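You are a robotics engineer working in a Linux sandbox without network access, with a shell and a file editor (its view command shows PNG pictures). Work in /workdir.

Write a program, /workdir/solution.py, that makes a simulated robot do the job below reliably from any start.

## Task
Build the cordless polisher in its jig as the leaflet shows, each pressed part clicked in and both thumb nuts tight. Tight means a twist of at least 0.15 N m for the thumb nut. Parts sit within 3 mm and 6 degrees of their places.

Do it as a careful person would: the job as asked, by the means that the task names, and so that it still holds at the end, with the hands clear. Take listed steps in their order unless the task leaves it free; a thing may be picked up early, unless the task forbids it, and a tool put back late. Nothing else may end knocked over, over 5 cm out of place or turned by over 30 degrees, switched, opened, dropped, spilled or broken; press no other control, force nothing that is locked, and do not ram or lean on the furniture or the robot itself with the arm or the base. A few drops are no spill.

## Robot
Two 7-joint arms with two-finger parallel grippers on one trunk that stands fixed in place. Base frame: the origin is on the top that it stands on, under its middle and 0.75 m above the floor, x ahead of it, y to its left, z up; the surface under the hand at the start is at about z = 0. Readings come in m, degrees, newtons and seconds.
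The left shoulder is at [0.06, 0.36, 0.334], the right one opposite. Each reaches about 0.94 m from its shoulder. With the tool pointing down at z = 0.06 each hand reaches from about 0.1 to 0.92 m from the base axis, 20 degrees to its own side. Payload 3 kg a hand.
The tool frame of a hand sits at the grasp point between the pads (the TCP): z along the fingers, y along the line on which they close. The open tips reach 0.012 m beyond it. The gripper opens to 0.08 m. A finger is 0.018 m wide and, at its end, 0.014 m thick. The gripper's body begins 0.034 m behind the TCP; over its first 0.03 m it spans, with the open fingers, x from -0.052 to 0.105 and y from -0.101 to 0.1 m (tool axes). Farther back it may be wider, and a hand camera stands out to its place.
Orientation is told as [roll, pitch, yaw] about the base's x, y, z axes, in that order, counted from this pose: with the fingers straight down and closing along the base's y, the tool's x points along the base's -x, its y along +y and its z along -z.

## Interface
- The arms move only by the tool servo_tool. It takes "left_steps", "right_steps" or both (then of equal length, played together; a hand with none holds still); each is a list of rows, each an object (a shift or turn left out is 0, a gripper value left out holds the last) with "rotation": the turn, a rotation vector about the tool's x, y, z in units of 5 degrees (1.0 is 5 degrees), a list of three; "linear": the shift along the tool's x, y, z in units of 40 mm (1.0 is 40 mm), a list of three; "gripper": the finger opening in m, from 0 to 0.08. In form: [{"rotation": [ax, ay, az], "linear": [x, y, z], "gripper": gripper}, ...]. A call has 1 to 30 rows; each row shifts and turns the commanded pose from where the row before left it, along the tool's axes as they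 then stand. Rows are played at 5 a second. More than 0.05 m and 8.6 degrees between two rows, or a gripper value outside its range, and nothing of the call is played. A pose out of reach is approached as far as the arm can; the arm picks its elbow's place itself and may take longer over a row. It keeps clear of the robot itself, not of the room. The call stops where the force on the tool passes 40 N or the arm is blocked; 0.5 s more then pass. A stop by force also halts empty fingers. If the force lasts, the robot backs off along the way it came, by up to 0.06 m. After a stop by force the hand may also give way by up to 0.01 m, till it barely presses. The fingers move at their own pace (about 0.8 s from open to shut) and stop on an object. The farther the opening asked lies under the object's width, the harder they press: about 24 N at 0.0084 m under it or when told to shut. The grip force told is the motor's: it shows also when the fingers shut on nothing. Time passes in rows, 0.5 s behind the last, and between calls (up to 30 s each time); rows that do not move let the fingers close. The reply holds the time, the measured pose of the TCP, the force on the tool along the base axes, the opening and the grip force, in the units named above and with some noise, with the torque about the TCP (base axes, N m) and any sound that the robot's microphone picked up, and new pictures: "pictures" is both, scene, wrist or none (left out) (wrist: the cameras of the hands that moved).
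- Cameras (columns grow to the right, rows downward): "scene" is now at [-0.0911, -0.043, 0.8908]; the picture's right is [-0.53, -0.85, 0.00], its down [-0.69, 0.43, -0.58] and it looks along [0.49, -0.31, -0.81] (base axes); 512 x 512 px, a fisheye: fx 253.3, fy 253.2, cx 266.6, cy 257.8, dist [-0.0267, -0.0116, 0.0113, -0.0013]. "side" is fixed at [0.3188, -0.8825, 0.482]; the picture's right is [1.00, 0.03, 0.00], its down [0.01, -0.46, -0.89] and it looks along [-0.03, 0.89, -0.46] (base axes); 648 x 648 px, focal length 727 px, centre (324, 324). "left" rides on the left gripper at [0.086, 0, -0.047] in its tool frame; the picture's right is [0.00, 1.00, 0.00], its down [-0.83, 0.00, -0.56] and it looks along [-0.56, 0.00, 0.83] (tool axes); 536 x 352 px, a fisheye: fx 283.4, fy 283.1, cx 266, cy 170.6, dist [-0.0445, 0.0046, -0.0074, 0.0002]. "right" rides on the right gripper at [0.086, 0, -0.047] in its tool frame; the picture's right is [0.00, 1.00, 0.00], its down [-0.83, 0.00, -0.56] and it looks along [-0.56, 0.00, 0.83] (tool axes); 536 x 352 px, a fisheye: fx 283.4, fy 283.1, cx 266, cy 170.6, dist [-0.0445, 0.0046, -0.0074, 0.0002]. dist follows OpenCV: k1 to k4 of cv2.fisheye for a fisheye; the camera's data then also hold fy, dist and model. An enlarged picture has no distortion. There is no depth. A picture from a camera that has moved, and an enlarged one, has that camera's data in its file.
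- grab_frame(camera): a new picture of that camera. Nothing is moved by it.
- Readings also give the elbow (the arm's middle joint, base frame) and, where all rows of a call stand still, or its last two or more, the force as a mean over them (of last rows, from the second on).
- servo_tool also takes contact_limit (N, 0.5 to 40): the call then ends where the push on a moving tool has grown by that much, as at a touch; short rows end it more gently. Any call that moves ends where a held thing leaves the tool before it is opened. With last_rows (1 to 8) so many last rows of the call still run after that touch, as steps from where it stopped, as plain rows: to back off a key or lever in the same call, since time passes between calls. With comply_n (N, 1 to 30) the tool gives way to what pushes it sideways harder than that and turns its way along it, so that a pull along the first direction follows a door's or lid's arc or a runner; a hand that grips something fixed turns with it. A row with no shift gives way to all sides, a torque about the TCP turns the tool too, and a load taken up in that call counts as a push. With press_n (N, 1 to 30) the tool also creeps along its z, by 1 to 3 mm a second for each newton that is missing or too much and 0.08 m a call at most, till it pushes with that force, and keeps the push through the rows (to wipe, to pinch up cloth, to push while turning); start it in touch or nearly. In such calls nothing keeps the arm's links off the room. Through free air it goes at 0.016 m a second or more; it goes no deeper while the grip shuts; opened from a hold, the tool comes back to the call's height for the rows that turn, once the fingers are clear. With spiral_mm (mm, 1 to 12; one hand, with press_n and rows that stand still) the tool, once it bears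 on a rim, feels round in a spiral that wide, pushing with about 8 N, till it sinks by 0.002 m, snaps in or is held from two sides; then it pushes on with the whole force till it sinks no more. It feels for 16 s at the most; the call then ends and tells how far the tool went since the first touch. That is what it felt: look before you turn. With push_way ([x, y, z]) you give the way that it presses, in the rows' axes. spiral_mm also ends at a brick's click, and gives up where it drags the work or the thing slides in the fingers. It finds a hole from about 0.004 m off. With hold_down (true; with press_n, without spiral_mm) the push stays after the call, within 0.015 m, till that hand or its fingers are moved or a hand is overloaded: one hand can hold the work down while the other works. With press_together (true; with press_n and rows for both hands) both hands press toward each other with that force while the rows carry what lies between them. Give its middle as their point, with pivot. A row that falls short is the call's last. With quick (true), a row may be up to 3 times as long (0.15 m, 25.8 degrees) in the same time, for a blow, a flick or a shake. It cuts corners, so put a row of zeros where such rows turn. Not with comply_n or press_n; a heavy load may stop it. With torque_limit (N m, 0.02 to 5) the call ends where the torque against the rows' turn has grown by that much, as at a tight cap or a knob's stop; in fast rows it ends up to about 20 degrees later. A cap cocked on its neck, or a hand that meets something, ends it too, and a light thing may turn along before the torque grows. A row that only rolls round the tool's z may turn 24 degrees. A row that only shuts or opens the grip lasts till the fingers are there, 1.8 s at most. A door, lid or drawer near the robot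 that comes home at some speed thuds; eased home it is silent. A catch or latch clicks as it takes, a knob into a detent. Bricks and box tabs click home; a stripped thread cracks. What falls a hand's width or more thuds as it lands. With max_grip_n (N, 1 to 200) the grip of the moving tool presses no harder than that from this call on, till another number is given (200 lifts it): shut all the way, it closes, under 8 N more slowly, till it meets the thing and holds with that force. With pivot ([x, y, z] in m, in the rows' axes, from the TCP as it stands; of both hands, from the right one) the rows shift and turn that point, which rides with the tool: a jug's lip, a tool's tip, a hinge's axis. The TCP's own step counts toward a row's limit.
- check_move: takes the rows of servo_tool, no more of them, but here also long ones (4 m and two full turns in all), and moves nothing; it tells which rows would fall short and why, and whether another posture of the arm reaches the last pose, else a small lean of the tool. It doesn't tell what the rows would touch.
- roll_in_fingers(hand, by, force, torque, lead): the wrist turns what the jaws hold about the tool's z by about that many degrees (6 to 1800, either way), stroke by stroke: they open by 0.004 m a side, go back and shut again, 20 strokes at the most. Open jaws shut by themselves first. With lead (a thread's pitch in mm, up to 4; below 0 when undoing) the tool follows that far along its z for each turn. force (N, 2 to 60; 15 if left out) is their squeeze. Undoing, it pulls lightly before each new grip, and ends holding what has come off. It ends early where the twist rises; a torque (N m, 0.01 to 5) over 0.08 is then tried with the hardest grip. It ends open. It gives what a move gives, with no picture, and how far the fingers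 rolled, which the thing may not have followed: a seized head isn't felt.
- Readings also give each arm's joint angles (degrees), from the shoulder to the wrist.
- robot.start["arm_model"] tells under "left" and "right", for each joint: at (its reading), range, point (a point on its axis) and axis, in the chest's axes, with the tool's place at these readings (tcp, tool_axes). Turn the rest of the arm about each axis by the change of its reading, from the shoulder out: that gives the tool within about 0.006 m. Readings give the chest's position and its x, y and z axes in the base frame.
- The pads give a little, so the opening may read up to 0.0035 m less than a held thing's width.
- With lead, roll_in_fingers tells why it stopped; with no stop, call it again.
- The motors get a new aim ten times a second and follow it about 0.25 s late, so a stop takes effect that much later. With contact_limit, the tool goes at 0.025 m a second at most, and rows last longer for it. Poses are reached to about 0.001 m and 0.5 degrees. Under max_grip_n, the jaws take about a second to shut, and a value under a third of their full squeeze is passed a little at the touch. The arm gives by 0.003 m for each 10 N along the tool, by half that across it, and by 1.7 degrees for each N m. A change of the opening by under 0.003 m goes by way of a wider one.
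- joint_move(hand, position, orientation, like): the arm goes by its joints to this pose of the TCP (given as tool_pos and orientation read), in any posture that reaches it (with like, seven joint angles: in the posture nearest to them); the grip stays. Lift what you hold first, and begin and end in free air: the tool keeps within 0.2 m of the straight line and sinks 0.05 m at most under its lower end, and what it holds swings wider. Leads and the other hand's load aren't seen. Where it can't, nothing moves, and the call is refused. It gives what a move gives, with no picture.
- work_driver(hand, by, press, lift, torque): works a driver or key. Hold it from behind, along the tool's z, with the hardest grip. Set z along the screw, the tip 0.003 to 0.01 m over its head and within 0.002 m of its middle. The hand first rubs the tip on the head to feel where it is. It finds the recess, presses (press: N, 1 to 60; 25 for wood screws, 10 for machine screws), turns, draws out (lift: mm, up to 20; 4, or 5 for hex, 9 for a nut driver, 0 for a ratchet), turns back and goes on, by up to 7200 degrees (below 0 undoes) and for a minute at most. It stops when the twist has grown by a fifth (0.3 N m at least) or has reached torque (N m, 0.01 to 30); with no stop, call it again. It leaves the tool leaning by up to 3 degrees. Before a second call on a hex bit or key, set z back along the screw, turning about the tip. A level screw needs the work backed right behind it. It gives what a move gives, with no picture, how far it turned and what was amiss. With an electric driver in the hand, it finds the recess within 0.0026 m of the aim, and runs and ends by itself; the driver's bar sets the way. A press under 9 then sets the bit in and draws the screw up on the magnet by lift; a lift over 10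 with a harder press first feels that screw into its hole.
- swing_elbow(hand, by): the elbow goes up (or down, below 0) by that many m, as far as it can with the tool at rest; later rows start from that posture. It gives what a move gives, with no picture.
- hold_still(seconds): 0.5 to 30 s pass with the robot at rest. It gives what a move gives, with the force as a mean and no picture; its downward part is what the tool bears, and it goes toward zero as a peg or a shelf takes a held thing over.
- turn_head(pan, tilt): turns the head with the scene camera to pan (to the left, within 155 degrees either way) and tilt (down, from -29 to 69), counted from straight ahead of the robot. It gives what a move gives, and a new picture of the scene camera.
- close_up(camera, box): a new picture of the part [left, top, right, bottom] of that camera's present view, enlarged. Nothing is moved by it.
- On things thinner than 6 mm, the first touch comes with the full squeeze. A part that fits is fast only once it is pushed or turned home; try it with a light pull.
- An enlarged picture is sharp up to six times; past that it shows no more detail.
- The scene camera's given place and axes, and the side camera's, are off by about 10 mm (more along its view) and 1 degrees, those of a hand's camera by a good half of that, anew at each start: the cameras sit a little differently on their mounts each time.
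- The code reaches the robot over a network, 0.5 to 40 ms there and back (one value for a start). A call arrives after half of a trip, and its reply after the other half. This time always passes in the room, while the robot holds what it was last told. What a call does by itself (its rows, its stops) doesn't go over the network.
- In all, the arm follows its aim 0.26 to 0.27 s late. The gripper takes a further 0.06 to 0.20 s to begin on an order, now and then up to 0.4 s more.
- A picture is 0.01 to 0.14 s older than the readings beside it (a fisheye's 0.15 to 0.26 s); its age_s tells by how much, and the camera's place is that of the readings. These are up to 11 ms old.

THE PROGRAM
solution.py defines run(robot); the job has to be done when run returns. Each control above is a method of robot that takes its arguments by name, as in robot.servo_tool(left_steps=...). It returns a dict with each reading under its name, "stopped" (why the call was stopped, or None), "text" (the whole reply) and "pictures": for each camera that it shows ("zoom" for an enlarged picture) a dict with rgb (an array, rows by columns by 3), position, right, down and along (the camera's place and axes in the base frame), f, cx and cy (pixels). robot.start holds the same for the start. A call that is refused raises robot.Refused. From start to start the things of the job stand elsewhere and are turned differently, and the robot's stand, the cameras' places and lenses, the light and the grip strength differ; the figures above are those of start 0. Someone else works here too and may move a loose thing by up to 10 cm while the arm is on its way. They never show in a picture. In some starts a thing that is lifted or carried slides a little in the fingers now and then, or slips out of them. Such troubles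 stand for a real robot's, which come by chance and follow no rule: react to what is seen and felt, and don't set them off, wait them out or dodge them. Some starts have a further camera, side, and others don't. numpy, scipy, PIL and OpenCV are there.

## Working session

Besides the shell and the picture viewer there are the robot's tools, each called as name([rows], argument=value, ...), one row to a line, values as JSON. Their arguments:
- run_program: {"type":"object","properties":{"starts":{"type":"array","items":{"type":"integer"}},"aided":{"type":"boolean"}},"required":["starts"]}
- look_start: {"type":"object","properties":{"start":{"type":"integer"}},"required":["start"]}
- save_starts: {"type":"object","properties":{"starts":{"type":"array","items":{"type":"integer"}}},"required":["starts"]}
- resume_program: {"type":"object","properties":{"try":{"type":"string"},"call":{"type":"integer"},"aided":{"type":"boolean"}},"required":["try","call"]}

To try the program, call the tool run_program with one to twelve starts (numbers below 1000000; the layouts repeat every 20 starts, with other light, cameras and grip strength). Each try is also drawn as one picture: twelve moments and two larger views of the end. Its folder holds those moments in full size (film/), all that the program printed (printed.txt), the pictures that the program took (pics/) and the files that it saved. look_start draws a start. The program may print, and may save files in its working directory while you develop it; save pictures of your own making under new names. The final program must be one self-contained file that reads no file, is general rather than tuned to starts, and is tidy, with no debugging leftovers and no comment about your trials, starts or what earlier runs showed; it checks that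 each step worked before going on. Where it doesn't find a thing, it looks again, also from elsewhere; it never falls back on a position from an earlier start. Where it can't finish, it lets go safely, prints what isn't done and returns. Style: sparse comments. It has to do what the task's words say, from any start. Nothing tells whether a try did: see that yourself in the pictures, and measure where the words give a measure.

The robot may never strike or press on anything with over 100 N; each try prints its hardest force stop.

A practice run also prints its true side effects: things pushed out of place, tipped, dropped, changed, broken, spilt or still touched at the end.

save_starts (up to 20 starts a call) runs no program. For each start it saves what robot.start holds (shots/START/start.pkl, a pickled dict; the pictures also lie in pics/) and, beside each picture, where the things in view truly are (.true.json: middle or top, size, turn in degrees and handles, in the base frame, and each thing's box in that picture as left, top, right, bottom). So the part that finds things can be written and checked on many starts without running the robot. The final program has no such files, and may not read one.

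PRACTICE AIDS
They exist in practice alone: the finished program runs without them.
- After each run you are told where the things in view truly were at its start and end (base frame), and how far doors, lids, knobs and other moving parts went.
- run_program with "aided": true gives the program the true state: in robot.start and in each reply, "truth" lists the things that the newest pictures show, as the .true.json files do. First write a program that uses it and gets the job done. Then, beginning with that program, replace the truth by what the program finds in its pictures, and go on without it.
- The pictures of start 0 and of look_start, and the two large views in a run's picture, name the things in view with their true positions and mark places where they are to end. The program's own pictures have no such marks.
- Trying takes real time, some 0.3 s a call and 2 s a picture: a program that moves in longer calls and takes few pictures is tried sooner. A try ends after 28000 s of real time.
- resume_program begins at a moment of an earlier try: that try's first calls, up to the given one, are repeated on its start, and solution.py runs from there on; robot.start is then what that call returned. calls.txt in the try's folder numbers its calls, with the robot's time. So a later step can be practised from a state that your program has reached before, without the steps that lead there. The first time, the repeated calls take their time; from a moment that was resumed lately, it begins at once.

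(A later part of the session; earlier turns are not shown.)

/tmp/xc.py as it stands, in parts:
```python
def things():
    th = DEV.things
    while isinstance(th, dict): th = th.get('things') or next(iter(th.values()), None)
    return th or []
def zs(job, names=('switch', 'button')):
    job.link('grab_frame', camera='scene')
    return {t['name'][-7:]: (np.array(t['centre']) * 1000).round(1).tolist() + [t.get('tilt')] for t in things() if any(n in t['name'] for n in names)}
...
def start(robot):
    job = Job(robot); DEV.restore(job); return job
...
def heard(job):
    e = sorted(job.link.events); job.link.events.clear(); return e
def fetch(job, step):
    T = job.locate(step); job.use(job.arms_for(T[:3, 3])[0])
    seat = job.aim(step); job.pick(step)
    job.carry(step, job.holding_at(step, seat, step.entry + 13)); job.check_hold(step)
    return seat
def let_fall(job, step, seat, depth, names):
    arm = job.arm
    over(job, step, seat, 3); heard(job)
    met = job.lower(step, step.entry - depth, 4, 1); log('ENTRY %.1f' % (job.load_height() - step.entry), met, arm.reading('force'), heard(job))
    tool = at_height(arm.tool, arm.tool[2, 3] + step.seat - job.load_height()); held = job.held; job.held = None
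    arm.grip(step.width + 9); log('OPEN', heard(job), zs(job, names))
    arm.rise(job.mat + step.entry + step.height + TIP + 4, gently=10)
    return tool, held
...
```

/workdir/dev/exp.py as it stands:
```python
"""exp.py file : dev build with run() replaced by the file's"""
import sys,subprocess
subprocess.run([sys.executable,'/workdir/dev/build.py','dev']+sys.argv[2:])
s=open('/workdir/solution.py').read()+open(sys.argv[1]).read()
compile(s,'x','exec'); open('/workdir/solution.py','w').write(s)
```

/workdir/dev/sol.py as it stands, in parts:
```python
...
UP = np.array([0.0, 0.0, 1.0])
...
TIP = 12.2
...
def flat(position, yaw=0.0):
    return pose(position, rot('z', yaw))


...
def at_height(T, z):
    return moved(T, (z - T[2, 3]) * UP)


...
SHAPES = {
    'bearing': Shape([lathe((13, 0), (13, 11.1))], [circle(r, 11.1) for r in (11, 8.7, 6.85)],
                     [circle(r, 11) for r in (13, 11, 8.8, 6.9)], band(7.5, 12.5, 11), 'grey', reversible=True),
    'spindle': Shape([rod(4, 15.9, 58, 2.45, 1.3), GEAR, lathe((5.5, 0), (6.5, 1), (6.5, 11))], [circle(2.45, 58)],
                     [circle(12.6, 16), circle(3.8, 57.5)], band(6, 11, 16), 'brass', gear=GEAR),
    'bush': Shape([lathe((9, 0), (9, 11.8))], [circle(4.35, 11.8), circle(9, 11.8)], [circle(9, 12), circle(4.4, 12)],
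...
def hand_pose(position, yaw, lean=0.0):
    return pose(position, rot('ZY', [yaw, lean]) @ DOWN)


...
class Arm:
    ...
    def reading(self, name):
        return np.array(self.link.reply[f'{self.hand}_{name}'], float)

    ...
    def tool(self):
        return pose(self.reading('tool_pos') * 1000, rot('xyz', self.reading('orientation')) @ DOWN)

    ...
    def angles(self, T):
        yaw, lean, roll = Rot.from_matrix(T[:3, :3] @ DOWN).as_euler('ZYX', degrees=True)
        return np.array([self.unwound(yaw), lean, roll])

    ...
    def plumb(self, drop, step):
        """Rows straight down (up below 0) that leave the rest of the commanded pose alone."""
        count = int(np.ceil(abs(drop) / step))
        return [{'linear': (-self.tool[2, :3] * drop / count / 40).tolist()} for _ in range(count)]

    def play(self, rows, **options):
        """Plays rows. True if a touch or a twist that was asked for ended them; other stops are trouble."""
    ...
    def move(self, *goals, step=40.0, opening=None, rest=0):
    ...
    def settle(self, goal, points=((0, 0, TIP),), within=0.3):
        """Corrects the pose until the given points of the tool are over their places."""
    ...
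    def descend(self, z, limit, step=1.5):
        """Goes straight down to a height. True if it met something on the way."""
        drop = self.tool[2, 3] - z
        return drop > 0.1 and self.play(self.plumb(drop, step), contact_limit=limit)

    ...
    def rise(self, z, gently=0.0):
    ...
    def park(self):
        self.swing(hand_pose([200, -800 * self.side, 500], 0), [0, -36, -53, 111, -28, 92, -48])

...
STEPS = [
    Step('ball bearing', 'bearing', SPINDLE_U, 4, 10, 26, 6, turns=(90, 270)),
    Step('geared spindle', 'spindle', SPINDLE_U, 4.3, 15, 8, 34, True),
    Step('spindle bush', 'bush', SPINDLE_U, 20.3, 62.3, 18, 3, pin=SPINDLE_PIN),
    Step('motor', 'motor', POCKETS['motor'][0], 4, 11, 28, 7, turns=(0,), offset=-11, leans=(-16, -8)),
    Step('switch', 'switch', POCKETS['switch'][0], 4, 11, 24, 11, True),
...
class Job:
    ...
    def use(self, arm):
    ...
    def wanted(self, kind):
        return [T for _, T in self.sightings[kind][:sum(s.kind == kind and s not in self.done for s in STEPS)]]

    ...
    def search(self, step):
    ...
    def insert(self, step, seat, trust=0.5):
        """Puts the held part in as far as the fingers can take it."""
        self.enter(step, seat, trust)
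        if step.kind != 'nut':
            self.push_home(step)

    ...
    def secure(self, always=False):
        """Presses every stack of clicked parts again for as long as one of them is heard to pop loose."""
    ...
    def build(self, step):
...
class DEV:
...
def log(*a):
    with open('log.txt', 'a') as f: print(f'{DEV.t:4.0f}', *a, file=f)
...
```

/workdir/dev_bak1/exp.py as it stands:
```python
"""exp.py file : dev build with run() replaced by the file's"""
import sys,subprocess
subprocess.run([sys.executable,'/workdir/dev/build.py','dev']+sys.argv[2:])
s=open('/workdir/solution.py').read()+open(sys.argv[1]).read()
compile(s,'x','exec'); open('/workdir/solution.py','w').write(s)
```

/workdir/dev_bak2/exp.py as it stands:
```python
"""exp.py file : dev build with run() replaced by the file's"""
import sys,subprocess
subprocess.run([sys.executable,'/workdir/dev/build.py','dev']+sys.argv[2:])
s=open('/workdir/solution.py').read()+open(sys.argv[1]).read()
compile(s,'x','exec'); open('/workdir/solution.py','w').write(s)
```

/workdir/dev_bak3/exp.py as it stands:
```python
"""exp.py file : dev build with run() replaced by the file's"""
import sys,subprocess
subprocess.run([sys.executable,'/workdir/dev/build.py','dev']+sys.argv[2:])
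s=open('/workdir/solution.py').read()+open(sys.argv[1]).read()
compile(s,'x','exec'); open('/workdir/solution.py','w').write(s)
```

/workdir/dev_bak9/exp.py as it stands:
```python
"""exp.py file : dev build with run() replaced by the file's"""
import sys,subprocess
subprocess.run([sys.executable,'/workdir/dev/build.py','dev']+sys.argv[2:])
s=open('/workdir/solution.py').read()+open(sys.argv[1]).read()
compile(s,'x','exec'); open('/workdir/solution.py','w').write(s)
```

```bash
cd /workdir; d=$(ls -d runs/04* | tail -1); echo $d; grep -v settle $d/log.txt | cut -c1-200
```

```text
runs/041_start74
 593    pin 0.75 [0.44 0.66] [272.47  80.32]
 593    plan [-135.   -8.] [ 229.8  -344.32   27.43] False 64.0 tried 15 room 12.0
 597    SHORT [-4.1  -0.18 -1.43] [ 47.4  51.1  35.6  86.5 -27.   47.7 -46.1] ['t: 597.1']
 597    inspect [(0.93, '[ 229.28 -345.43    6.1 ] 0.00', 'TRUE-off [0.72 0.43 0.4 ] yaw -90.0 tilt 0')] [0.93 0.15]
 602    grip [-0.18  0.33  0.77] gap 48.7 42.0
 602    carry [13, 13, 13, 13, 16, 16, 16, 49, 61, 61, 61, 61, 61, 58, 58, 61, 61, 61, 61, 61, 76, 76, 76, 74] x [229. 253. 272.] 1.00
 610    hold 0.96 [ 0.75  0.   -0.24] TRUE-off [0.46 0.46 0.4 ] yaw -45.0 tilt 0
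 615 ENTRY -2.9 False [-0.6 -0.4  0.1] []
 616 OPEN [] {'le bush': [272.0, 81.0, 32.0, 0], 'spindle': [273.0, 81.0, 39.0, 0], 'g plate': [273.0, 81.0, 71.0, 0]}
 621    *** heard: snap, pop call 435
 621 PRESS 8 True -0.0 [ 1.  -0.2  1.6] ['pop', 'snap']
 622 UP [] {'le bush': [272.0, 81.0, 32.0, 0], 'spindle': [273.0, 81.0, 39.0, 0], 'g plate': [273.0, 81.0, 70.0, 0]}
 627    pin 0.72 [0.38 0.72] [272.   -56.62]
 627    plan [-165.    0.] [ 209.01 -119.48   21.3 ] False 31.0 tried 0 room 9.5
 631    inspect [(1.0, '[ 208.83 -120.05    6.1 ] 0.00', 'TRUE-off [ 0.17  0.05 -0.3 ] yaw -90.0 tilt 0')] [1.   0.35]
 636    grip [ 0.57 -0.15  0.1 ] gap 15.6 42.3
 636    carry [23, 44, 47, 47, 47, 47, 47, 56, 56, 60, 60, 60] x [209. 247. 272.] 1.00
 640    hold 0.83 [ 0.78  0.03 -1.49] TRUE-off [-0.78  0.22  0.5 ] yaw -15.0 tilt 0
 647 ENTRY -2.4 False [ 0.4 -1.2  0.2] []
 648 OPEN [] {'switch': [272.0, -56.0, 32.0, 0], ' button': [272.0, -56.0, 52.0, 0]}
 653    *** heard: snap call 464
 653 PRESS 6 True 0.1 [-0.1 -0.4  0.8] ['snap']
 654 UP [] {'switch': [272.0, -56.0, 32.0, 0], ' button': [272.0, -56.0, 51.0, 0]}
 660    *** heard: pop call 472
 660 REGRIP 15.299999999999999 ['pop']
 662 LIFT 4.1 [ 0.5 -3.7  0.4] [] {'switch': [272.0, -56.0, 34.0, 1], ' button': [272.0, -56.0, 53.0, 0]}
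 663 LIFT 8.1 [-0.2 -1.7  0.2] [] 
 665 LIFT 10.4 [ 0.3 -0.7 -2.9] [] 
 666 LIFT 13.6 [ 1.  -0.1 -4.7] [] 
 668 LIFT 17.4 [-0.4  0.  -4.6] [] {'switch': [271.0, -55.0, 48.0, 0], ' button': [272.0, -55.0, 67.0, 0]}
```

```bash
cd /workdir; cat >> /tmp/xc.py <<'EOF'
TRUE=dict(bearing=[(307,155)],spindle=[(232,155)],bush=[(227,215)],motor=[(227,280)],ring=[(227,355)],speed=[(307,215)],switch=[(307,270)],battery=[(302,355)],wheel=[(209,60)],button=[(209,-120)],nut=[(227,-210),(227,-265)],plate=[(230,-345)],pad=[(230,-430)],lid=[(316,-327)])
def blind(robot):
    import os, re
    job = Job(robot); job.n = int(re.search(r'start(\d+)', os.getcwd())[1])
    for arm in job.arms: arm.rise(420)
    job.arms[0].park(); job.housing = flat([272, -30, 6], 90)
    for k, ps in TRUE.items():
        job.sightings[k] = [(0.95, flat([*p, job.mat], 90)) for p in ps]
    job.homes = {kind: job.wanted(kind) for kind in SHAPES}; job.fixtures = job.wanted('spindle')
    def inspect(self, step, T):
        self.link('grab_frame', camera=self.arm.hand)
        t = min([t for t in things() if t['name'] in step.name], key=lambda t: np.linalg.norm(np.array(t['centre'][:2]) * 1000 - T[:2, 3]))
        at = np.array(t['centre'][:2]) * 1000
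        if np.linalg.norm(at - T[:2, 3]) < 3: return T
        self.sightings[step.kind].insert(0, (1, flat([*at, self.mat], t['yaw'] + 180))); self.lost = None
    Job.inspect = inspect; Job.aim = lambda self, step: self.seat(step); Job.check_hold = lambda *a: None; Job.looks_placed = lambda *a: True
    job.use(job.arms[1])
    return job
def do(job, i):
    log('==', STEPS[i].name, DEV.count); job.build(STEPS[i]); job.secure()
EOF
cat /tmp/xc.py > /tmp/x5.py; cat >> /tmp/x5.py <<'EOF'
def press(job, step, seat, v, names):
    arm = job.arm; top = at_height(seat, job.mat + step.seat + step.height + TIP)[:3, 3]
    goal = hand_pose(top + 12 * UP, arm.angles(arm.tool)[0])
    arm.move(goal, opening=0, rest=5); arm.settle(goal, within=0.5); heard(job)
    drop = lambda z: arm.tool[2, 3] - top[2] - z
    if v == 0: arm.descend(top[2] + 3, 4); arm.descend(top[2] - 2, 4, 0.2)
    if v == 1: arm.descend(top[2] - 4, 8)
    if v == 2: arm.play(arm.plumb(drop(-4), 5))
    if v == 3: arm.descend(top[2] + 3, 4); arm.play([{}] * 12, press_n=6, comply_n=1)
    if v == 4: arm.play(arm.plumb(drop(-5), 30))
    if v == 5: arm.descend(top[2] + 3, 4); arm.play([{}] * 10, press_n=20)
    log('PRESS', step.kind, 'v', v, '%.1f' % drop(0), arm.reading('force'), heard(job))
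    arm.rise(goal[2, 3] + 6, gently=5); log('UP', heard(job), zs(job, names))
def run(robot):
    job = blind(robot); v = job.n % 6
    do(job, 0); do(job, 1)
    for step, names in ((STEPS[13], ('geared', 'plate')), (STEPS[14], ('geared', 'plate', 'pad'))):
        seat = fetch(job, step)
        let_fall(job, step, seat, 2.5, names)
        press(job, step, seat, v, names); job.done.append(step)
EOF
python dev/exp.py /tmp/x5.py
```

```text
(no output)
```

run_program(starts=[0,1,2,3,4,5,6,7,8,9,10,11], aided=true)

```text
start 0: the program ran to its end; ended at 148 s after 180 calls; force stops 0; side effects: none; picture: runs/042_start0/film.png
truly, at the start (base frame, m): ball bearing middle [0.307, 0.155, 0.012], turned -90.0 degrees; spindle bush middle [0.227, 0.215, 0.012], turned -90.0 degrees; motor middle [0.227, 0.285, 0.017], turned -90.0 degrees; battery pack middle [0.302, 0.355, 0.016], turned -90.0 degrees; top shell middle [0.316, -0.327, 0.018], turned -90.0 degrees; balance ring middle [0.227, 0.355, 0.012], turned -90.0 degrees; geared spindle middle [0.232, 0.155, 0.035], turned -90.0 degrees; speed control middle [0.307, 0.215, 0.028], turned -90.0 degrees; switch middle [0.307, 0.27, 0.028], turned -90.0 degrees; thumb nut middle [0.227, -0.21, 0.012], turned -90.0 degrees; thumb nut middle [0.227, -0.265, 0.012], turned -90.0 degrees; speed wheel middle [0.209, 0.06, 0.012], turned -90.0 degrees; power button middle [0.209, -0.12, 0.012], turned -90.0 degrees; backing plate middle [0.23, -0.345, 0.02], turned -90.0 degrees; polishing pad middle [0.23, -0.43, 0.017], turned -90.0 degrees; white helmet right vent slider middle [0.702, -0.182, 0.246], slid to -0.0 (shut 0.0, open 0.009)
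truly, at the end (base frame, m): ball bearing middle [0.272, 0.08, 0.016], turned 46.0 degrees; spindle bush middle [0.227, 0.215, 0.012], turned -90.0 degrees; motor middle [0.227, 0.285, 0.017], turned -90.0 degrees; battery pack middle [0.302, 0.355, 0.016], turned -90.0 degrees; top shell middle [0.316, -0.327, 0.018], turned -90.0 degrees; balance ring middle [0.227, 0.355, 0.012], turned -90.0 degrees; geared spindle middle [0.272, 0.08, 0.039], turned -120.0 degrees; speed control middle [0.307, 0.215, 0.028], turned -90.0 degrees; switch middle [0.307, 0.27, 0.028], turned -90.0 degrees; thumb nut middle [0.227, -0.21, 0.012], turned -90.0 degrees; thumb nut middle [0.227, -0.265, 0.012], turned -90.0 degrees; speed wheel middle [0.209, 0.06, 0.012], turned -90.0 degrees; power button middle [0.209, -0.12, 0.012], turned -90.0 degrees; backing plate middle [0.272, 0.08, 0.07], turned 13.0 degrees; polishing pad middle [0.272, 0.08, 0.088], turned -30.0 degrees; polisher housing middle [0.272, -0.03, 0.03], turned -90.0 degrees
truly, parts that move: white helmet right vent slider slides from 0 (shut) to 9 (open) mm: -0 at the start, -0 to -0 on the way, -0 at the end

start 1: the program ran to its end; ended at 153 s after 183 calls; force stops 0; side effects: none; picture: runs/042_start1/film.png
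truly, at the start (base frame, m): ball bearing middle [0.307, 0.155, 0.012], turned -90.0 degrees; spindle bush middle [0.227, 0.215, 0.012], turned -90.0 degrees; motor middle [0.227, 0.285, 0.017], turned -90.0 degrees; battery pack middle [0.302, 0.355, 0.016], turned -90.0 degrees; top shell middle [0.316, -0.327, 0.018], turned -90.0 degrees; balance ring middle [0.227, 0.355, 0.012], turned -90.0 degrees; geared spindle middle [0.232, 0.155, 0.035], turned -90.0 degrees; speed control middle [0.307, 0.215, 0.028], turned -90.0 degrees; switch middle [0.307, 0.27, 0.028], turned -90.0 degrees; thumb nut middle [0.227, -0.21, 0.012], turned -90.0 degrees; thumb nut middle [0.227, -0.265, 0.012], turned -90.0 degrees; speed wheel middle [0.209, 0.06, 0.012], turned -90.0 degrees; power button middle [0.209, -0.12, 0.012], turned -90.0 degrees; backing plate middle [0.23, -0.345, 0.02], turned -90.0 degrees; polishing pad middle [0.23, -0.43, 0.017], turned -90.0 degrees; white helmet right vent slider middle [0.702, -0.182, 0.246], slid to -0.0 (shut 0.0, open 0.009)
truly, at the end (base frame, m): ball bearing middle [0.272, 0.08, 0.016], turned 44.0 degrees; spindle bush middle [0.227, 0.215, 0.012], turned -90.0 degrees; motor middle [0.227, 0.285, 0.017], turned -90.0 degrees; battery pack middle [0.302, 0.355, 0.016], turned -90.0 degrees; top shell middle [0.316, -0.327, 0.018], turned -90.0 degrees; balance ring middle [0.227, 0.355, 0.012], turned -90.0 degrees; geared spindle middle [0.272, 0.08, 0.039], turned -121.0 degrees; speed control middle [0.307, 0.215, 0.028], turned -90.0 degrees; switch middle [0.307, 0.27, 0.028], turned -90.0 degrees; thumb nut middle [0.227, -0.21, 0.012], turned -90.0 degrees; thumb nut middle [0.227, -0.265, 0.012], turned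 -90.0 degrees; speed wheel middle [0.209, 0.06, 0.012], turned -90.0 degrees; power button middle [0.209, -0.12, 0.012], turned -90.0 degrees; backing plate middle [0.272, 0.08, 0.07], turned 14.0 degrees; polishing pad middle [0.272, 0.08, 0.088], turned -30.0 degrees; polisher housing middle [0.272, -0.03, 0.03], turned -90.0 degrees
truly, parts that move: white helmet right vent slider slides from 0 (shut) to 9 (open) mm: -0 at the start, -0 to -0 on the way, -0 at the end

start 2: the program crashed; ended at 94 s after 77 calls; force stops 1, the hardest at 44 N; side effects: none; picture: runs/042_start2/film.png
truly, at the start (base frame, m): ball bearing middle [0.307, 0.155, 0.012], turned -90.0 degrees; spindle bush middle [0.227, 0.215, 0.012], turned -90.0 degrees; motor middle [0.227, 0.285, 0.017], turned -90.0 degrees; battery pack middle [0.302, 0.355, 0.016], turned -90.0 degrees; top shell middle [0.316, -0.327, 0.018], turned -90.0 degrees; balance ring middle [0.227, 0.355, 0.012], turned -90.0 degrees; geared spindle middle [0.232, 0.155, 0.035], turned -90.0 degrees; speed control middle [0.307, 0.215, 0.028], turned -90.0 degrees; switch middle [0.307, 0.27, 0.028], turned -90.0 degrees; thumb nut middle [0.227, -0.21, 0.012], turned -90.0 degrees; thumb nut middle [0.227, -0.265, 0.012], turned -90.0 degrees; speed wheel middle [0.209, 0.06, 0.012], turned -90.0 degrees; power button middle [0.209, -0.12, 0.012], turned -90.0 degrees; backing plate middle [0.23, -0.345, 0.02], turned -90.0 degrees; polishing pad middle [0.23, -0.43, 0.017], turned -90.0 degrees; white helmet right vent slider middle [0.702, -0.182, 0.246], slid to -0.0 (shut 0.0, open 0.009)
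truly, at the end (base frame, m): ball bearing middle [0.272, 0.08, 0.016], turned 46.0 degrees; spindle bush middle [0.227, 0.215, 0.012], turned -90.0 degrees; motor middle [0.227, 0.285, 0.017], turned -90.0 degrees; battery pack middle [0.302, 0.355, 0.016], turned -90.0 degrees; top shell middle [0.316, -0.327, 0.018], turned -90.0 degrees; balance ring middle [0.227, 0.355, 0.012], turned -90.0 degrees; geared spindle middle [0.274, 0.078, 0.04], turned -120.0 degrees; speed control middle [0.307, 0.215, 0.028], turned -90.0 degrees; switch middle [0.307, 0.27, 0.028], turned -90.0 degrees; thumb nut middle [0.227, -0.21, 0.012], turned -90.0 degrees; thumb nut middle [0.227, -0.265, 0.012], turned -90.0 degrees; speed wheel middle [0.209, 0.06, 0.012], turned -90.0 degrees; power button middle [0.209, -0.12, 0.012], turned -90.0 degrees; backing plate middle [0.275, 0.076, 0.07], turned 0.0 degrees; polishing pad middle [0.23, -0.43, 0.017], turned -90.0 degrees; polisher housing middle [0.272, -0.03, 0.03], turned -90.0 degrees
truly, parts that move: white helmet right vent slider slides from 0 (shut) to 9 (open) mm: -0 at the start, -0 to -0 on the way, -0 at the end
Traceback (most recent call last):
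  File "solution.py", line 2049, in run
    press(job, step, seat, v, names); job.done.append(step)
    ~~~~~^^^^^^^^^^^^^^^^^^^^^^^^^^^
  File "solution.py", line 2037, in press
    if v == 2: arm.play(arm.plumb(drop(-4), 5))
               ~~~~~~~~^^^^^^^^^^^^^^^^^^^^^^^^
  File "solution.py", line 810, in play
    raise Trouble(stopped)
<run_path>.Trouble: stopped in row 4 (left hand): the force on the tool passed its limit at 44 N (the readings are from after the stop); the commanded pose is now the measured one

start 3: the program ran to its end; ended at 142 s after 171 calls; force stops 0; side effects: none; picture: runs/042_start3/film.png
truly, at the start (base frame, m): ball bearing middle [0.307, 0.155, 0.012], turned -90.0 degrees; spindle bush middle [0.227, 0.215, 0.012], turned -90.0 degrees; motor middle [0.227, 0.285, 0.017], turned -90.0 degrees; battery pack middle [0.302, 0.355, 0.016], turned -90.0 degrees; top shell middle [0.316, -0.327, 0.018], turned -90.0 degrees; balance ring middle [0.227, 0.355, 0.012], turned -90.0 degrees; geared spindle middle [0.232, 0.155, 0.035], turned -90.0 degrees; speed control middle [0.307, 0.215, 0.028], turned -90.0 degrees; switch middle [0.307, 0.27, 0.028], turned -90.0 degrees; thumb nut middle [0.227, -0.21, 0.012], turned -90.0 degrees; thumb nut middle [0.227, -0.265, 0.012], turned -90.0 degrees; speed wheel middle [0.209, 0.06, 0.012], turned -90.0 degrees; power button middle [0.209, -0.12, 0.012], turned -90.0 degrees; backing plate middle [0.23, -0.345, 0.02], turned -90.0 degrees; polishing pad middle [0.23, -0.43, 0.017], turned -90.0 degrees; white helmet right vent slider middle [0.702, -0.182, 0.246], slid to -0.0 (shut 0.0, open 0.009)
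truly, at the end (base frame, m): ball bearing middle [0.272, 0.08, 0.016], turned 45.0 degrees; spindle bush middle [0.227, 0.215, 0.012], turned -90.0 degrees; motor middle [0.227, 0.285, 0.017], turned -90.0 degrees; battery pack middle [0.302, 0.355, 0.016], turned -90.0 degrees; top shell middle [0.316, -0.327, 0.018], turned -90.0 degrees; balance ring middle [0.227, 0.355, 0.012], turned -90.0 degrees; geared spindle middle [0.272, 0.08, 0.039], turned -122.0 degrees; speed control middle [0.307, 0.215, 0.028], turned -90.0 degrees; switch middle [0.307, 0.27, 0.028], turned -90.0 degrees; thumb nut middle [0.227, -0.21, 0.012], turned -90.0 degrees; thumb nut middle [0.227, -0.265, 0.012], turned -90.0 degrees; speed wheel middle [0.209, 0.06, 0.012], turned -90.0 degrees; power button middle [0.209, -0.12, 0.012], turned -90.0 degrees; backing plate middle [0.272, 0.08, 0.07], turned 0.0 degrees; polishing pad middle [0.272, 0.08, 0.088], turned -31.0 degrees; polisher housing middle [0.272, -0.03, 0.03], turned -90.0 degrees
truly, parts that move: white helmet right vent slider slides from 0 (shut) to 9 (open) mm: -0 at the start, -0 to -0 on the way, -0 at the end

start 4: the program crashed; ended at 16 s after 13 calls; force stops 0; side effects: none; picture: runs/042_start4/film.png
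truly, at the start (base frame, m): ball bearing middle [0.307, 0.155, 0.012], turned -90.0 degrees; spindle bush middle [0.227, 0.215, 0.012], turned -90.0 degrees; motor middle [0.227, 0.285, 0.017], turned -90.0 degrees; battery pack middle [0.302, 0.355, 0.016], turned -90.0 degrees; top shell middle [0.316, -0.327, 0.018], turned -90.0 degrees; balance ring middle [0.227, 0.355, 0.012], turned -90.0 degrees; geared spindle middle [0.232, 0.155, 0.035], turned -90.0 degrees; speed control middle [0.307, 0.215, 0.028], turned -90.0 degrees; switch middle [0.307, 0.27, 0.028], turned -90.0 degrees; thumb nut middle [0.227, -0.21, 0.012], turned -90.0 degrees; thumb nut middle [0.227, -0.265, 0.012], turned -90.0 degrees; speed wheel middle [0.209, 0.06, 0.012], turned -90.0 degrees; power button middle [0.209, -0.12, 0.012], turned -90.0 degrees; backing plate middle [0.23, -0.345, 0.02], turned -90.0 degrees; polishing pad middle [0.23, -0.43, 0.017], turned -90.0 degrees; white helmet right vent slider middle [0.702, -0.182, 0.246], slid to -0.0 (shut 0.0, open 0.009)
truly, at the end (base frame, m): ball bearing middle [0.256, 0.203, 0.012], turned -93.0 degrees; spindle bush middle [0.227, 0.215, 0.012], turned -90.0 degrees; motor middle [0.227, 0.285, 0.017], turned -90.0 degrees; battery pack middle [0.302, 0.355, 0.016], turned -90.0 degrees; top shell middle [0.316, -0.327, 0.018], turned -90.0 degrees; balance ring middle [0.227, 0.355, 0.012], turned -90.0 degrees; geared spindle middle [0.232, 0.155, 0.035], turned -90.0 degrees; speed control middle [0.307, 0.215, 0.028], turned -90.0 degrees; switch middle [0.307, 0.27, 0.028], turned -90.0 degrees; thumb nut middle [0.227, -0.21, 0.012], turned -90.0 degrees; thumb nut middle [0.227, -0.265, 0.012], turned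 -90.0 degrees; speed wheel middle [0.209, 0.06, 0.012], turned -90.0 degrees; power button middle [0.209, -0.12, 0.012], turned -90.0 degrees; backing plate middle [0.23, -0.345, 0.02], turned -90.0 degrees; polishing pad middle [0.23, -0.43, 0.017], turned -90.0 degrees; chin strap ring middle [0.451, 0.095, 0.005], turned -90.0 degrees
truly, parts that move: white helmet right vent slider slides from 0 (shut) to 9 (open) mm: -0 at the start, -0 to -0 on the way, -0 at the end
Traceback (most recent call last):
  File "solution.py", line 2045, in run
    do(job, 0); do(job, 1)
    ~~^^^^^^^^
  File "solution.py", line 2029, in do
    log('==', STEPS[i].name, DEV.count); job.build(STEPS[i]); job.secure()
                                         ~~~~~~~~~^^^^^^^^^^
  File "solution.py", line 1809, in build
    self.pick(step)
    ~~~~~~~~~^^^^^^
  File "solution.py", line 1495, in pick
    raise Trouble(f'the fingers did not close on the {step.name}')
<run_path>.Trouble: the fingers did not close on the ball bearing

start 5: the program crashed; ended at 55 s after 32 calls; force stops 0; side effects: polisher bearing is still touched; picture: runs/042_start5/film.png
truly, at the start (base frame, m): ball bearing middle [0.307, 0.155, 0.012], turned -90.0 degrees; spindle bush middle [0.227, 0.215, 0.012], turned -90.0 degrees; motor middle [0.227, 0.285, 0.017], turned -90.0 degrees; battery pack middle [0.302, 0.355, 0.016], turned -90.0 degrees; top shell middle [0.316, -0.327, 0.018], turned -90.0 degrees; balance ring middle [0.227, 0.355, 0.012], turned -90.0 degrees; geared spindle middle [0.232, 0.155, 0.035], turned -90.0 degrees; speed control middle [0.307, 0.215, 0.028], turned -90.0 degrees; switch middle [0.307, 0.27, 0.028], turned -90.0 degrees;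 thumb nut middle [0.227, -0.21, 0.012], turned -90.0 degrees; thumb nut middle [0.227, -0.265, 0.012], turned -90.0 degrees; speed wheel middle [0.209, 0.06, 0.012], turned -90.0 degrees; power button middle [0.209, -0.12, 0.012], turned -90.0 degrees; backing plate middle [0.23, -0.345, 0.02], turned -90.0 degrees; polishing pad middle [0.23, -0.43, 0.017], turned -90.0 degrees; red helmet right vent slider middle [0.643, 0.419, 0.207], slid to -0.0 (shut 0.0, open 0.009)
truly, at the end (base frame, m): ball bearing middle [0.271, 0.08, 0.015], turned 50.0 degrees; spindle bush middle [0.227, 0.215, 0.012], turned -90.0 degrees; motor middle [0.227, 0.285, 0.017], turned -90.0 degrees; battery pack middle [0.302, 0.355, 0.016], turned -90.0 degrees; top shell middle [0.316, -0.327, 0.018], turned -90.0 degrees; balance ring middle [0.227, 0.355, 0.012], turned -90.0 degrees; geared spindle middle [0.232, 0.155, 0.035], turned -90.0 degrees; speed control middle [0.307, 0.215, 0.028], turned -90.0 degrees; switch middle [0.307, 0.27, 0.028], turned -90.0 degrees; thumb nut middle [0.227, -0.21, 0.012], turned -90.0 degrees; thumb nut middle [0.227, -0.265, 0.012], turned -90.0 degrees; speed wheel middle [0.209, 0.06, 0.012], turned -90.0 degrees; power button middle [0.209, -0.12, 0.012], turned -90.0 degrees; backing plate middle [0.23, -0.345, 0.02], turned -90.0 degrees; polishing pad middle [0.23, -0.43, 0.017], turned -90.0 degrees; polisher board middle [0.272, -0.03, 0.009], turned -90.0 degrees
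truly, parts that move: red helmet right vent slider slides from 0 (shut) to 9 (open) mm: -0 at the start, -0 to -0 on the way, -0 at the end; white helmet right vent slider slides from 0 (shut) to 9 (open) mm: -0 at the start, -0 to -0 on the way, -0 at the end
Traceback (most recent call last):
  File "solution.py", line 2045, in run
    do(job, 0); do(job, 1)
    ~~^^^^^^^^
  File "solution.py", line 2029, in do
    log('==', STEPS[i].name, DEV.count); job.build(STEPS[i]); job.secure()
                                         ~~~~~~~~~^^^^^^^^^^
  File "solution.py", line 1835, in build
    if not self.is_home(step, proud):
           ~~~~~~~~~~~~^^^^^^^^^^^^^
  File "solution.py", line 1801, in is_home
    return clicked and proud < 1.2 and self.looks_placed(step) or abs(self.tamp(step)) < 2
                                                                      ~~~~~~~~~^^^^^^
  File "solution.py", line 1714, in tamp
    arm.feel_for_hole()
    ~~~~~~~~~~~~~~~~~^^
  File "solution.py", line 858, in feel_for_hole
    raise Trouble('the hand slid off while feeling for the hole')
<run_path>.Trouble: the hand slid off while feeling for the hole

start 6: the program ran to its end; ended at 151 s after 178 calls; force stops 0; side effects: none; picture: runs/042_start6/film.png
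truly, at the start (base frame, m): ball bearing middle [0.307, 0.155, 0.012], turned -90.0 degrees; spindle bush middle [0.227, 0.215, 0.012], turned -90.0 degrees; motor middle [0.227, 0.285, 0.017], turned -90.0 degrees; battery pack middle [0.302, 0.355, 0.016], turned -90.0 degrees; top shell middle [0.316, -0.327, 0.018], turned -90.0 degrees; balance ring middle [0.227, 0.355, 0.012], turned -90.0 degrees; geared spindle middle [0.232, 0.155, 0.035], turned -90.0 degrees; speed control middle [0.307, 0.215, 0.028], turned -90.0 degrees; switch middle [0.307, 0.27, 0.028], turned -90.0 degrees; thumb nut middle [0.227, -0.21, 0.012], turned -90.0 degrees; thumb nut middle [0.227, -0.265, 0.012], turned -90.0 degrees; speed wheel middle [0.209, 0.06, 0.012], turned -90.0 degrees; power button middle [0.209, -0.12, 0.012], turned -90.0 degrees; backing plate middle [0.23, -0.345, 0.02], turned -90.0 degrees; polishing pad middle [0.23, -0.43, 0.017], turned -90.0 degrees; white helmet right vent slider middle [0.702, -0.182, 0.246], slid to -0.0 (shut 0.0, open 0.009)
truly, at the end (base frame, m): ball bearing middle [0.272, 0.08, 0.016], turned 46.0 degrees; spindle bush middle [0.227, 0.215, 0.012], turned -90.0 degrees; motor middle [0.227, 0.285, 0.017], turned -90.0 degrees; battery pack middle [0.302, 0.355, 0.016], turned -90.0 degrees; top shell middle [0.316, -0.327, 0.018], turned -90.0 degrees; balance ring middle [0.227, 0.355, 0.012], turned -90.0 degrees; geared spindle middle [0.272, 0.08, 0.039], turned -121.0 degrees; speed control middle [0.307, 0.215, 0.028], turned -90.0 degrees; switch middle [0.307, 0.27, 0.028], turned -90.0 degrees; thumb nut middle [0.227, -0.21, 0.012], turned -90.0 degrees; thumb nut middle [0.227, -0.265, 0.012], turned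 -90.0 degrees; speed wheel middle [0.209, 0.06, 0.012], turned -90.0 degrees; power button middle [0.209, -0.12, 0.012], turned -90.0 degrees; backing plate middle [0.272, 0.08, 0.07], turned 33.0 degrees; polishing pad middle [0.272, 0.08, 0.088], turned -31.0 degrees; polisher housing middle [0.272, -0.03, 0.03], turned -90.0 degrees
truly, parts that move: white helmet right vent slider slides from 0 (shut) to 9 (open) mm: -0 at the start, -0 to -0 on the way, -0 at the end

start 7: the program ran to its end; ended at 134 s after 171 calls; force stops 0; side effects: none; picture: runs/042_start7/film.png
truly, at the start (base frame, m): ball bearing middle [0.307, 0.155, 0.012], turned -90.0 degrees; spindle bush middle [0.227, 0.215, 0.012], turned -90.0 degrees; motor middle [0.227, 0.285, 0.017], turned -90.0 degrees; battery pack middle [0.302, 0.355, 0.016], turned -90.0 degrees; top shell middle [0.316, -0.327, 0.018], turned -90.0 degrees; balance ring middle [0.227, 0.355, 0.012], turned -90.0 degrees; geared spindle middle [0.232, 0.155, 0.035], turned -90.0 degrees; speed control middle [0.307, 0.215, 0.028], turned -90.0 degrees; switch middle [0.307, 0.27, 0.028], turned -90.0 degrees; thumb nut middle [0.227, -0.21, 0.012], turned -90.0 degrees; thumb nut middle [0.227, -0.265, 0.012], turned -90.0 degrees; speed wheel middle [0.209, 0.06, 0.012], turned -90.0 degrees; power button middle [0.209, -0.12, 0.012], turned -90.0 degrees; backing plate middle [0.23, -0.345, 0.02], turned -90.0 degrees; polishing pad middle [0.23, -0.43, 0.017], turned -90.0 degrees; white helmet right vent slider middle [0.702, -0.182, 0.246], slid to -0.0 (shut 0.0, open 0.009)
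truly, at the end (base frame, m): ball bearing middle [0.272, 0.081, 0.016], turned 46.0 degrees; spindle bush middle [0.227, 0.215, 0.012], turned -90.0 degrees; motor middle [0.227, 0.285, 0.017], turned -90.0 degrees; battery pack middle [0.302, 0.355, 0.016], turned -90.0 degrees; top shell middle [0.316, -0.327, 0.018], turned -90.0 degrees; balance ring middle [0.227, 0.355, 0.012], turned -90.0 degrees; geared spindle middle [0.272, 0.08, 0.039], turned -120.0 degrees; speed control middle [0.307, 0.215, 0.028], turned -90.0 degrees; switch middle [0.307, 0.27, 0.028], turned -90.0 degrees; thumb nut middle [0.227, -0.21, 0.012], turned -90.0 degrees; thumb nut middle [0.227, -0.265, 0.012], turned -90.0 degrees; speed wheel middle [0.209, 0.06, 0.012], turned -90.0 degrees; power button middle [0.209, -0.12, 0.012], turned -90.0 degrees; backing plate middle [0.271, 0.03, 0.025], turned -10.0 degrees; polishing pad middle [0.274, 0.079, 0.073], turned -31.0 degrees; polisher housing middle [0.272, -0.03, 0.03], turned -90.0 degrees
truly, parts that move: white helmet right vent slider slides from 0 (shut) to 9 (open) mm: -0 at the start, -0 to -0 on the way, -0 at the end

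start 8: the program ran to its end; ended at 134 s after 165 calls; force stops 0; side effects: none; picture: runs/042_start8/film.png
truly, at the start (base frame, m): ball bearing middle [0.307, 0.155, 0.012], turned -90.0 degrees; spindle bush middle [0.227, 0.215, 0.012], turned -90.0 degrees; motor middle [0.227, 0.285, 0.017], turned -90.0 degrees; battery pack middle [0.302, 0.355, 0.016], turned -90.0 degrees; top shell middle [0.316, -0.327, 0.018], turned -90.0 degrees; balance ring middle [0.227, 0.355, 0.012], turned -90.0 degrees; geared spindle middle [0.232, 0.155, 0.035], turned -90.0 degrees; speed control middle [0.307, 0.215, 0.028], turned -90.0 degrees; switch middle [0.307, 0.27, 0.028], turned -90.0 degrees; thumb nut middle [0.227, -0.21, 0.012], turned -90.0 degrees; thumb nut middle [0.227, -0.265, 0.012], turned -90.0 degrees; speed wheel middle [0.209, 0.06, 0.012], turned -90.0 degrees; power button middle [0.209, -0.12, 0.012], turned -90.0 degrees; backing plate middle [0.23, -0.345, 0.02], turned -90.0 degrees; polishing pad middle [0.23, -0.43, 0.017], turned -90.0 degrees; white helmet right vent slider middle [0.702, -0.182, 0.246], slid to -0.0 (shut 0.0, open 0.009)
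truly, at the end (base frame, m): ball bearing middle [0.272, 0.079, 0.016], turned 48.0 degrees; spindle bush middle [0.227, 0.215, 0.012], turned -90.0 degrees; motor middle [0.227, 0.285, 0.017], turned -90.0 degrees; battery pack middle [0.302, 0.355, 0.016], turned -90.0 degrees; top shell middle [0.316, -0.327, 0.018], turned -90.0 degrees; balance ring middle [0.227, 0.355, 0.012], turned -90.0 degrees; geared spindle middle [0.272, 0.079, 0.039], turned -121.0 degrees; speed control middle [0.307, 0.215, 0.028], turned -90.0 degrees; switch middle [0.307, 0.27, 0.028], turned -90.0 degrees; thumb nut middle [0.227, -0.21, 0.012], turned -90.0 degrees; thumb nut middle [0.227, -0.265, 0.012], turned -90.0 degrees; speed wheel middle [0.209, 0.06, 0.012], turned -90.0 degrees; power button middle [0.209, -0.12, 0.012], turned -90.0 degrees; backing plate middle [0.272, 0.079, 0.07], turned 14.0 degrees; polishing pad middle [0.272, 0.079, 0.088], turned -31.0 degrees; polisher housing middle [0.272, -0.03, 0.03], turned -90.0 degrees
truly, parts that move: white helmet right vent slider slides from 0 (shut) to 9 (open) mm: -0 at the start, -0 to -0 on the way, -0 at the end

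start 9: the program ran to its end; ended at 137 s after 167 calls; force stops 0; side effects: none; picture: runs/042_start9/film.png
truly, at the start (base frame, m): ball bearing middle [0.307, 0.155, 0.012], turned -90.0 degrees; spindle bush middle [0.227, 0.215, 0.012], turned -90.0 degrees; motor middle [0.227, 0.285, 0.017], turned -90.0 degrees; battery pack middle [0.302, 0.355, 0.016], turned -90.0 degrees; top shell middle [0.316, -0.327, 0.018], turned -90.0 degrees; balance ring middle [0.227, 0.355, 0.012], turned -90.0 degrees; geared spindle middle [0.232, 0.155, 0.035], turned -90.0 degrees; speed control middle [0.307, 0.215, 0.028], turned -90.0 degrees; switch middle [0.307, 0.27, 0.028], turned -90.0 degrees; thumb nut middle [0.227, -0.21, 0.012], turned -90.0 degrees; thumb nut middle [0.227, -0.265, 0.012], turned -90.0 degrees; speed wheel middle [0.209, 0.06, 0.012], turned -90.0 degrees; power button middle [0.209, -0.12, 0.012], turned -90.0 degrees; backing plate middle [0.23, -0.345, 0.02], turned -90.0 degrees; polishing pad middle [0.23, -0.43, 0.017], turned -90.0 degrees; white helmet right vent slider middle [0.702, -0.182, 0.246], slid to -0.0 (shut 0.0, open 0.009)
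truly, at the end (base frame, m): ball bearing middle [0.272, 0.08, 0.016], turned 45.0 degrees; spindle bush middle [0.227, 0.215, 0.012], turned -90.0 degrees; motor middle [0.227, 0.285, 0.017], turned -90.0 degrees; battery pack middle [0.302, 0.355, 0.016], turned -90.0 degrees; top shell middle [0.316, -0.327, 0.018], turned -90.0 degrees; balance ring middle [0.227, 0.355, 0.012], turned -90.0 degrees; geared spindle middle [0.272, 0.08, 0.039], turned -121.0 degrees; speed control middle [0.307, 0.215, 0.028], turned -90.0 degrees; switch middle [0.307, 0.27, 0.028], turned -90.0 degrees; thumb nut middle [0.227, -0.21, 0.012], turned -90.0 degrees; thumb nut middle [0.227, -0.265, 0.012], turned -90.0 degrees; speed wheel middle [0.209, 0.06, 0.012], turned -90.0 degrees; power button middle [0.209, -0.12, 0.012], turned -90.0 degrees; backing plate middle [0.272, 0.08, 0.07], turned 0.0 degrees; polishing pad middle [0.272, 0.08, 0.088], turned -30.0 degrees; polisher housing middle [0.272, -0.03, 0.03], turned -90.0 degrees
truly, parts that move: white helmet right vent slider slides from 0 (shut) to 9 (open) mm: -0 at the start, -0 to -0 on the way, -0 at the end

start 10: the program crashed; ended at 107 s after 86 calls; force stops 1, the hardest at 40 N; side effects: polisher backing is still touched; picture: runs/042_start10/film.png
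truly, at the start (base frame, m): ball bearing middle [0.307, 0.155, 0.012], turned -90.0 degrees; spindle bush middle [0.227, 0.215, 0.012], turned -90.0 degrees; motor middle [0.227, 0.285, 0.017], turned -90.0 degrees; battery pack middle [0.302, 0.355, 0.016], turned -90.0 degrees; top shell middle [0.316, -0.327, 0.018], turned -90.0 degrees; balance ring middle [0.227, 0.355, 0.012], turned -90.0 degrees; geared spindle middle [0.232, 0.155, 0.035], turned -90.0 degrees; speed control middle [0.307, 0.215, 0.028], turned -90.0 degrees; switch middle [0.307, 0.27, 0.028], turned -90.0 degrees; thumb nut middle [0.227, -0.21, 0.012], turned -90.0 degrees; thumb nut middle [0.227, -0.265, 0.012], turned -90.0 degrees; speed wheel middle [0.209, 0.06, 0.012], turned -90.0 degrees; power button middle [0.209, -0.12, 0.012], turned -90.0 degrees; backing plate middle [0.23, -0.345, 0.02], turned -90.0 degrees; polishing pad middle [0.23, -0.43, 0.017], turned -90.0 degrees; red helmet right vent slider middle [0.643, 0.419, 0.207], slid to -0.0 (shut 0.0, open 0.009)
truly, at the end (base frame, m): ball bearing middle [0.272, 0.081, 0.016], turned 45.0 degrees; spindle bush middle [0.227, 0.215, 0.012], turned -90.0 degrees; motor middle [0.227, 0.285, 0.017], turned -90.0 degrees; battery pack middle [0.302, 0.355, 0.016], turned -90.0 degrees; top shell middle [0.316, -0.327, 0.018], turned -90.0 degrees; balance ring middle [0.227, 0.355, 0.012], turned -90.0 degrees; geared spindle middle [0.273, 0.08, 0.039], turned -124.0 degrees; speed control middle [0.307, 0.215, 0.028], turned -90.0 degrees; switch middle [0.307, 0.27, 0.028], turned -90.0 degrees; thumb nut middle [0.227, -0.21, 0.012], turned -90.0 degrees; thumb nut middle [0.227, -0.265, 0.012], turned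 -90.0 degrees; speed wheel middle [0.209, 0.06, 0.012], turned -90.0 degrees; power button middle [0.209, -0.12, 0.012], turned -90.0 degrees; backing plate middle [0.274, 0.08, 0.07], turned -14.0 degrees; polishing pad middle [0.23, -0.43, 0.017], turned -90.0 degrees; polisher housing middle [0.272, -0.029, 0.03], turned -90.0 degrees
truly, parts that move: red helmet right vent slider slides from 0 (shut) to 9 (open) mm: -0 at the start, -0 to -0 on the way, -0 at the end; white helmet right vent slider slides from 0 (shut) to 9 (open) mm: -0 at the start, -0 to -0 on the way, -0 at the end
Traceback (most recent call last):
  File "solution.py", line 2049, in run
    press(job, step, seat, v, names); job.done.append(step)
    ~~~~~^^^^^^^^^^^^^^^^^^^^^^^^^^^
  File "solution.py", line 2039, in press
    if v == 4: arm.play(arm.plumb(drop(-5), 30))
               ~~~~~~~~^^^^^^^^^^^^^^^^^^^^^^^^^
  File "solution.py", line 810, in play
    raise Trouble(stopped)
<run_path>.Trouble: stopped in row 1 (left hand): the force on the tool passed its limit at 40 N (the readings are from after the stop); the commanded pose is now the measured one

start 11: the program ran to its end; ended at 153 s after 186 calls; force stops 1, the hardest at 40 N; side effects: none; picture: runs/042_start11/film.png
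truly, at the start (base frame, m): ball bearing middle [0.307, 0.155, 0.012], turned -90.0 degrees; spindle bush middle [0.227, 0.215, 0.012], turned -90.0 degrees; motor middle [0.227, 0.285, 0.017], turned -90.0 degrees; battery pack middle [0.302, 0.355, 0.016], turned -90.0 degrees; top shell middle [0.316, -0.327, 0.018], turned -90.0 degrees; balance ring middle [0.227, 0.355, 0.012], turned -90.0 degrees; geared spindle middle [0.232, 0.155, 0.035], turned -90.0 degrees; speed control middle [0.307, 0.215, 0.028], turned -90.0 degrees; switch middle [0.307, 0.27, 0.028], turned -90.0 degrees; thumb nut middle [0.227, -0.21, 0.012], turned -90.0 degrees; thumb nut middle [0.227, -0.265, 0.012], turned -90.0 degrees; speed wheel middle [0.209, 0.06, 0.012], turned -90.0 degrees; power button middle [0.209, -0.12, 0.012], turned -90.0 degrees; backing plate middle [0.23, -0.345, 0.02], turned -90.0 degrees; polishing pad middle [0.23, -0.43, 0.017], turned -90.0 degrees; red helmet right vent slider middle [0.643, 0.419, 0.207], slid to -0.0 (shut 0.0, open 0.009)
truly, at the end (base frame, m): ball bearing middle [0.273, 0.08, 0.016], turned 44.0 degrees; spindle bush middle [0.227, 0.215, 0.012], turned -90.0 degrees; motor middle [0.227, 0.285, 0.017], turned -90.0 degrees; battery pack middle [0.302, 0.355, 0.016], turned -90.0 degrees; top shell middle [0.316, -0.327, 0.018], turned -90.0 degrees; balance ring middle [0.227, 0.355, 0.012], turned -90.0 degrees; geared spindle middle [0.273, 0.08, 0.039], turned -121.0 degrees; speed control middle [0.307, 0.215, 0.028], turned -90.0 degrees; switch middle [0.307, 0.27, 0.028], turned -90.0 degrees; thumb nut middle [0.227, -0.21, 0.012], turned -90.0 degrees; thumb nut middle [0.227, -0.265, 0.012], turned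 -90.0 degrees; speed wheel middle [0.209, 0.06, 0.012], turned -90.0 degrees; power button middle [0.209, -0.12, 0.012], turned -90.0 degrees; backing plate middle [0.273, 0.08, 0.07], turned 12.0 degrees; polishing pad middle [0.273, 0.08, 0.088], turned -32.0 degrees; polisher housing middle [0.272, -0.03, 0.03], turned -90.0 degrees
truly, parts that move: red helmet right vent slider slides from 0 (shut) to 9 (open) mm: -0 at the start, -0 to -0 on the way, -0 at the end; white helmet visor turns from 0 (shut) to 75 (open) degrees: -0 at the start, -0 to -0 on the way, -0 at the end; white helmet right vent slider slides from 0 (shut) to 9 (open) mm: -0 at the start, -0 to -0 on the way, -0 at the end
```

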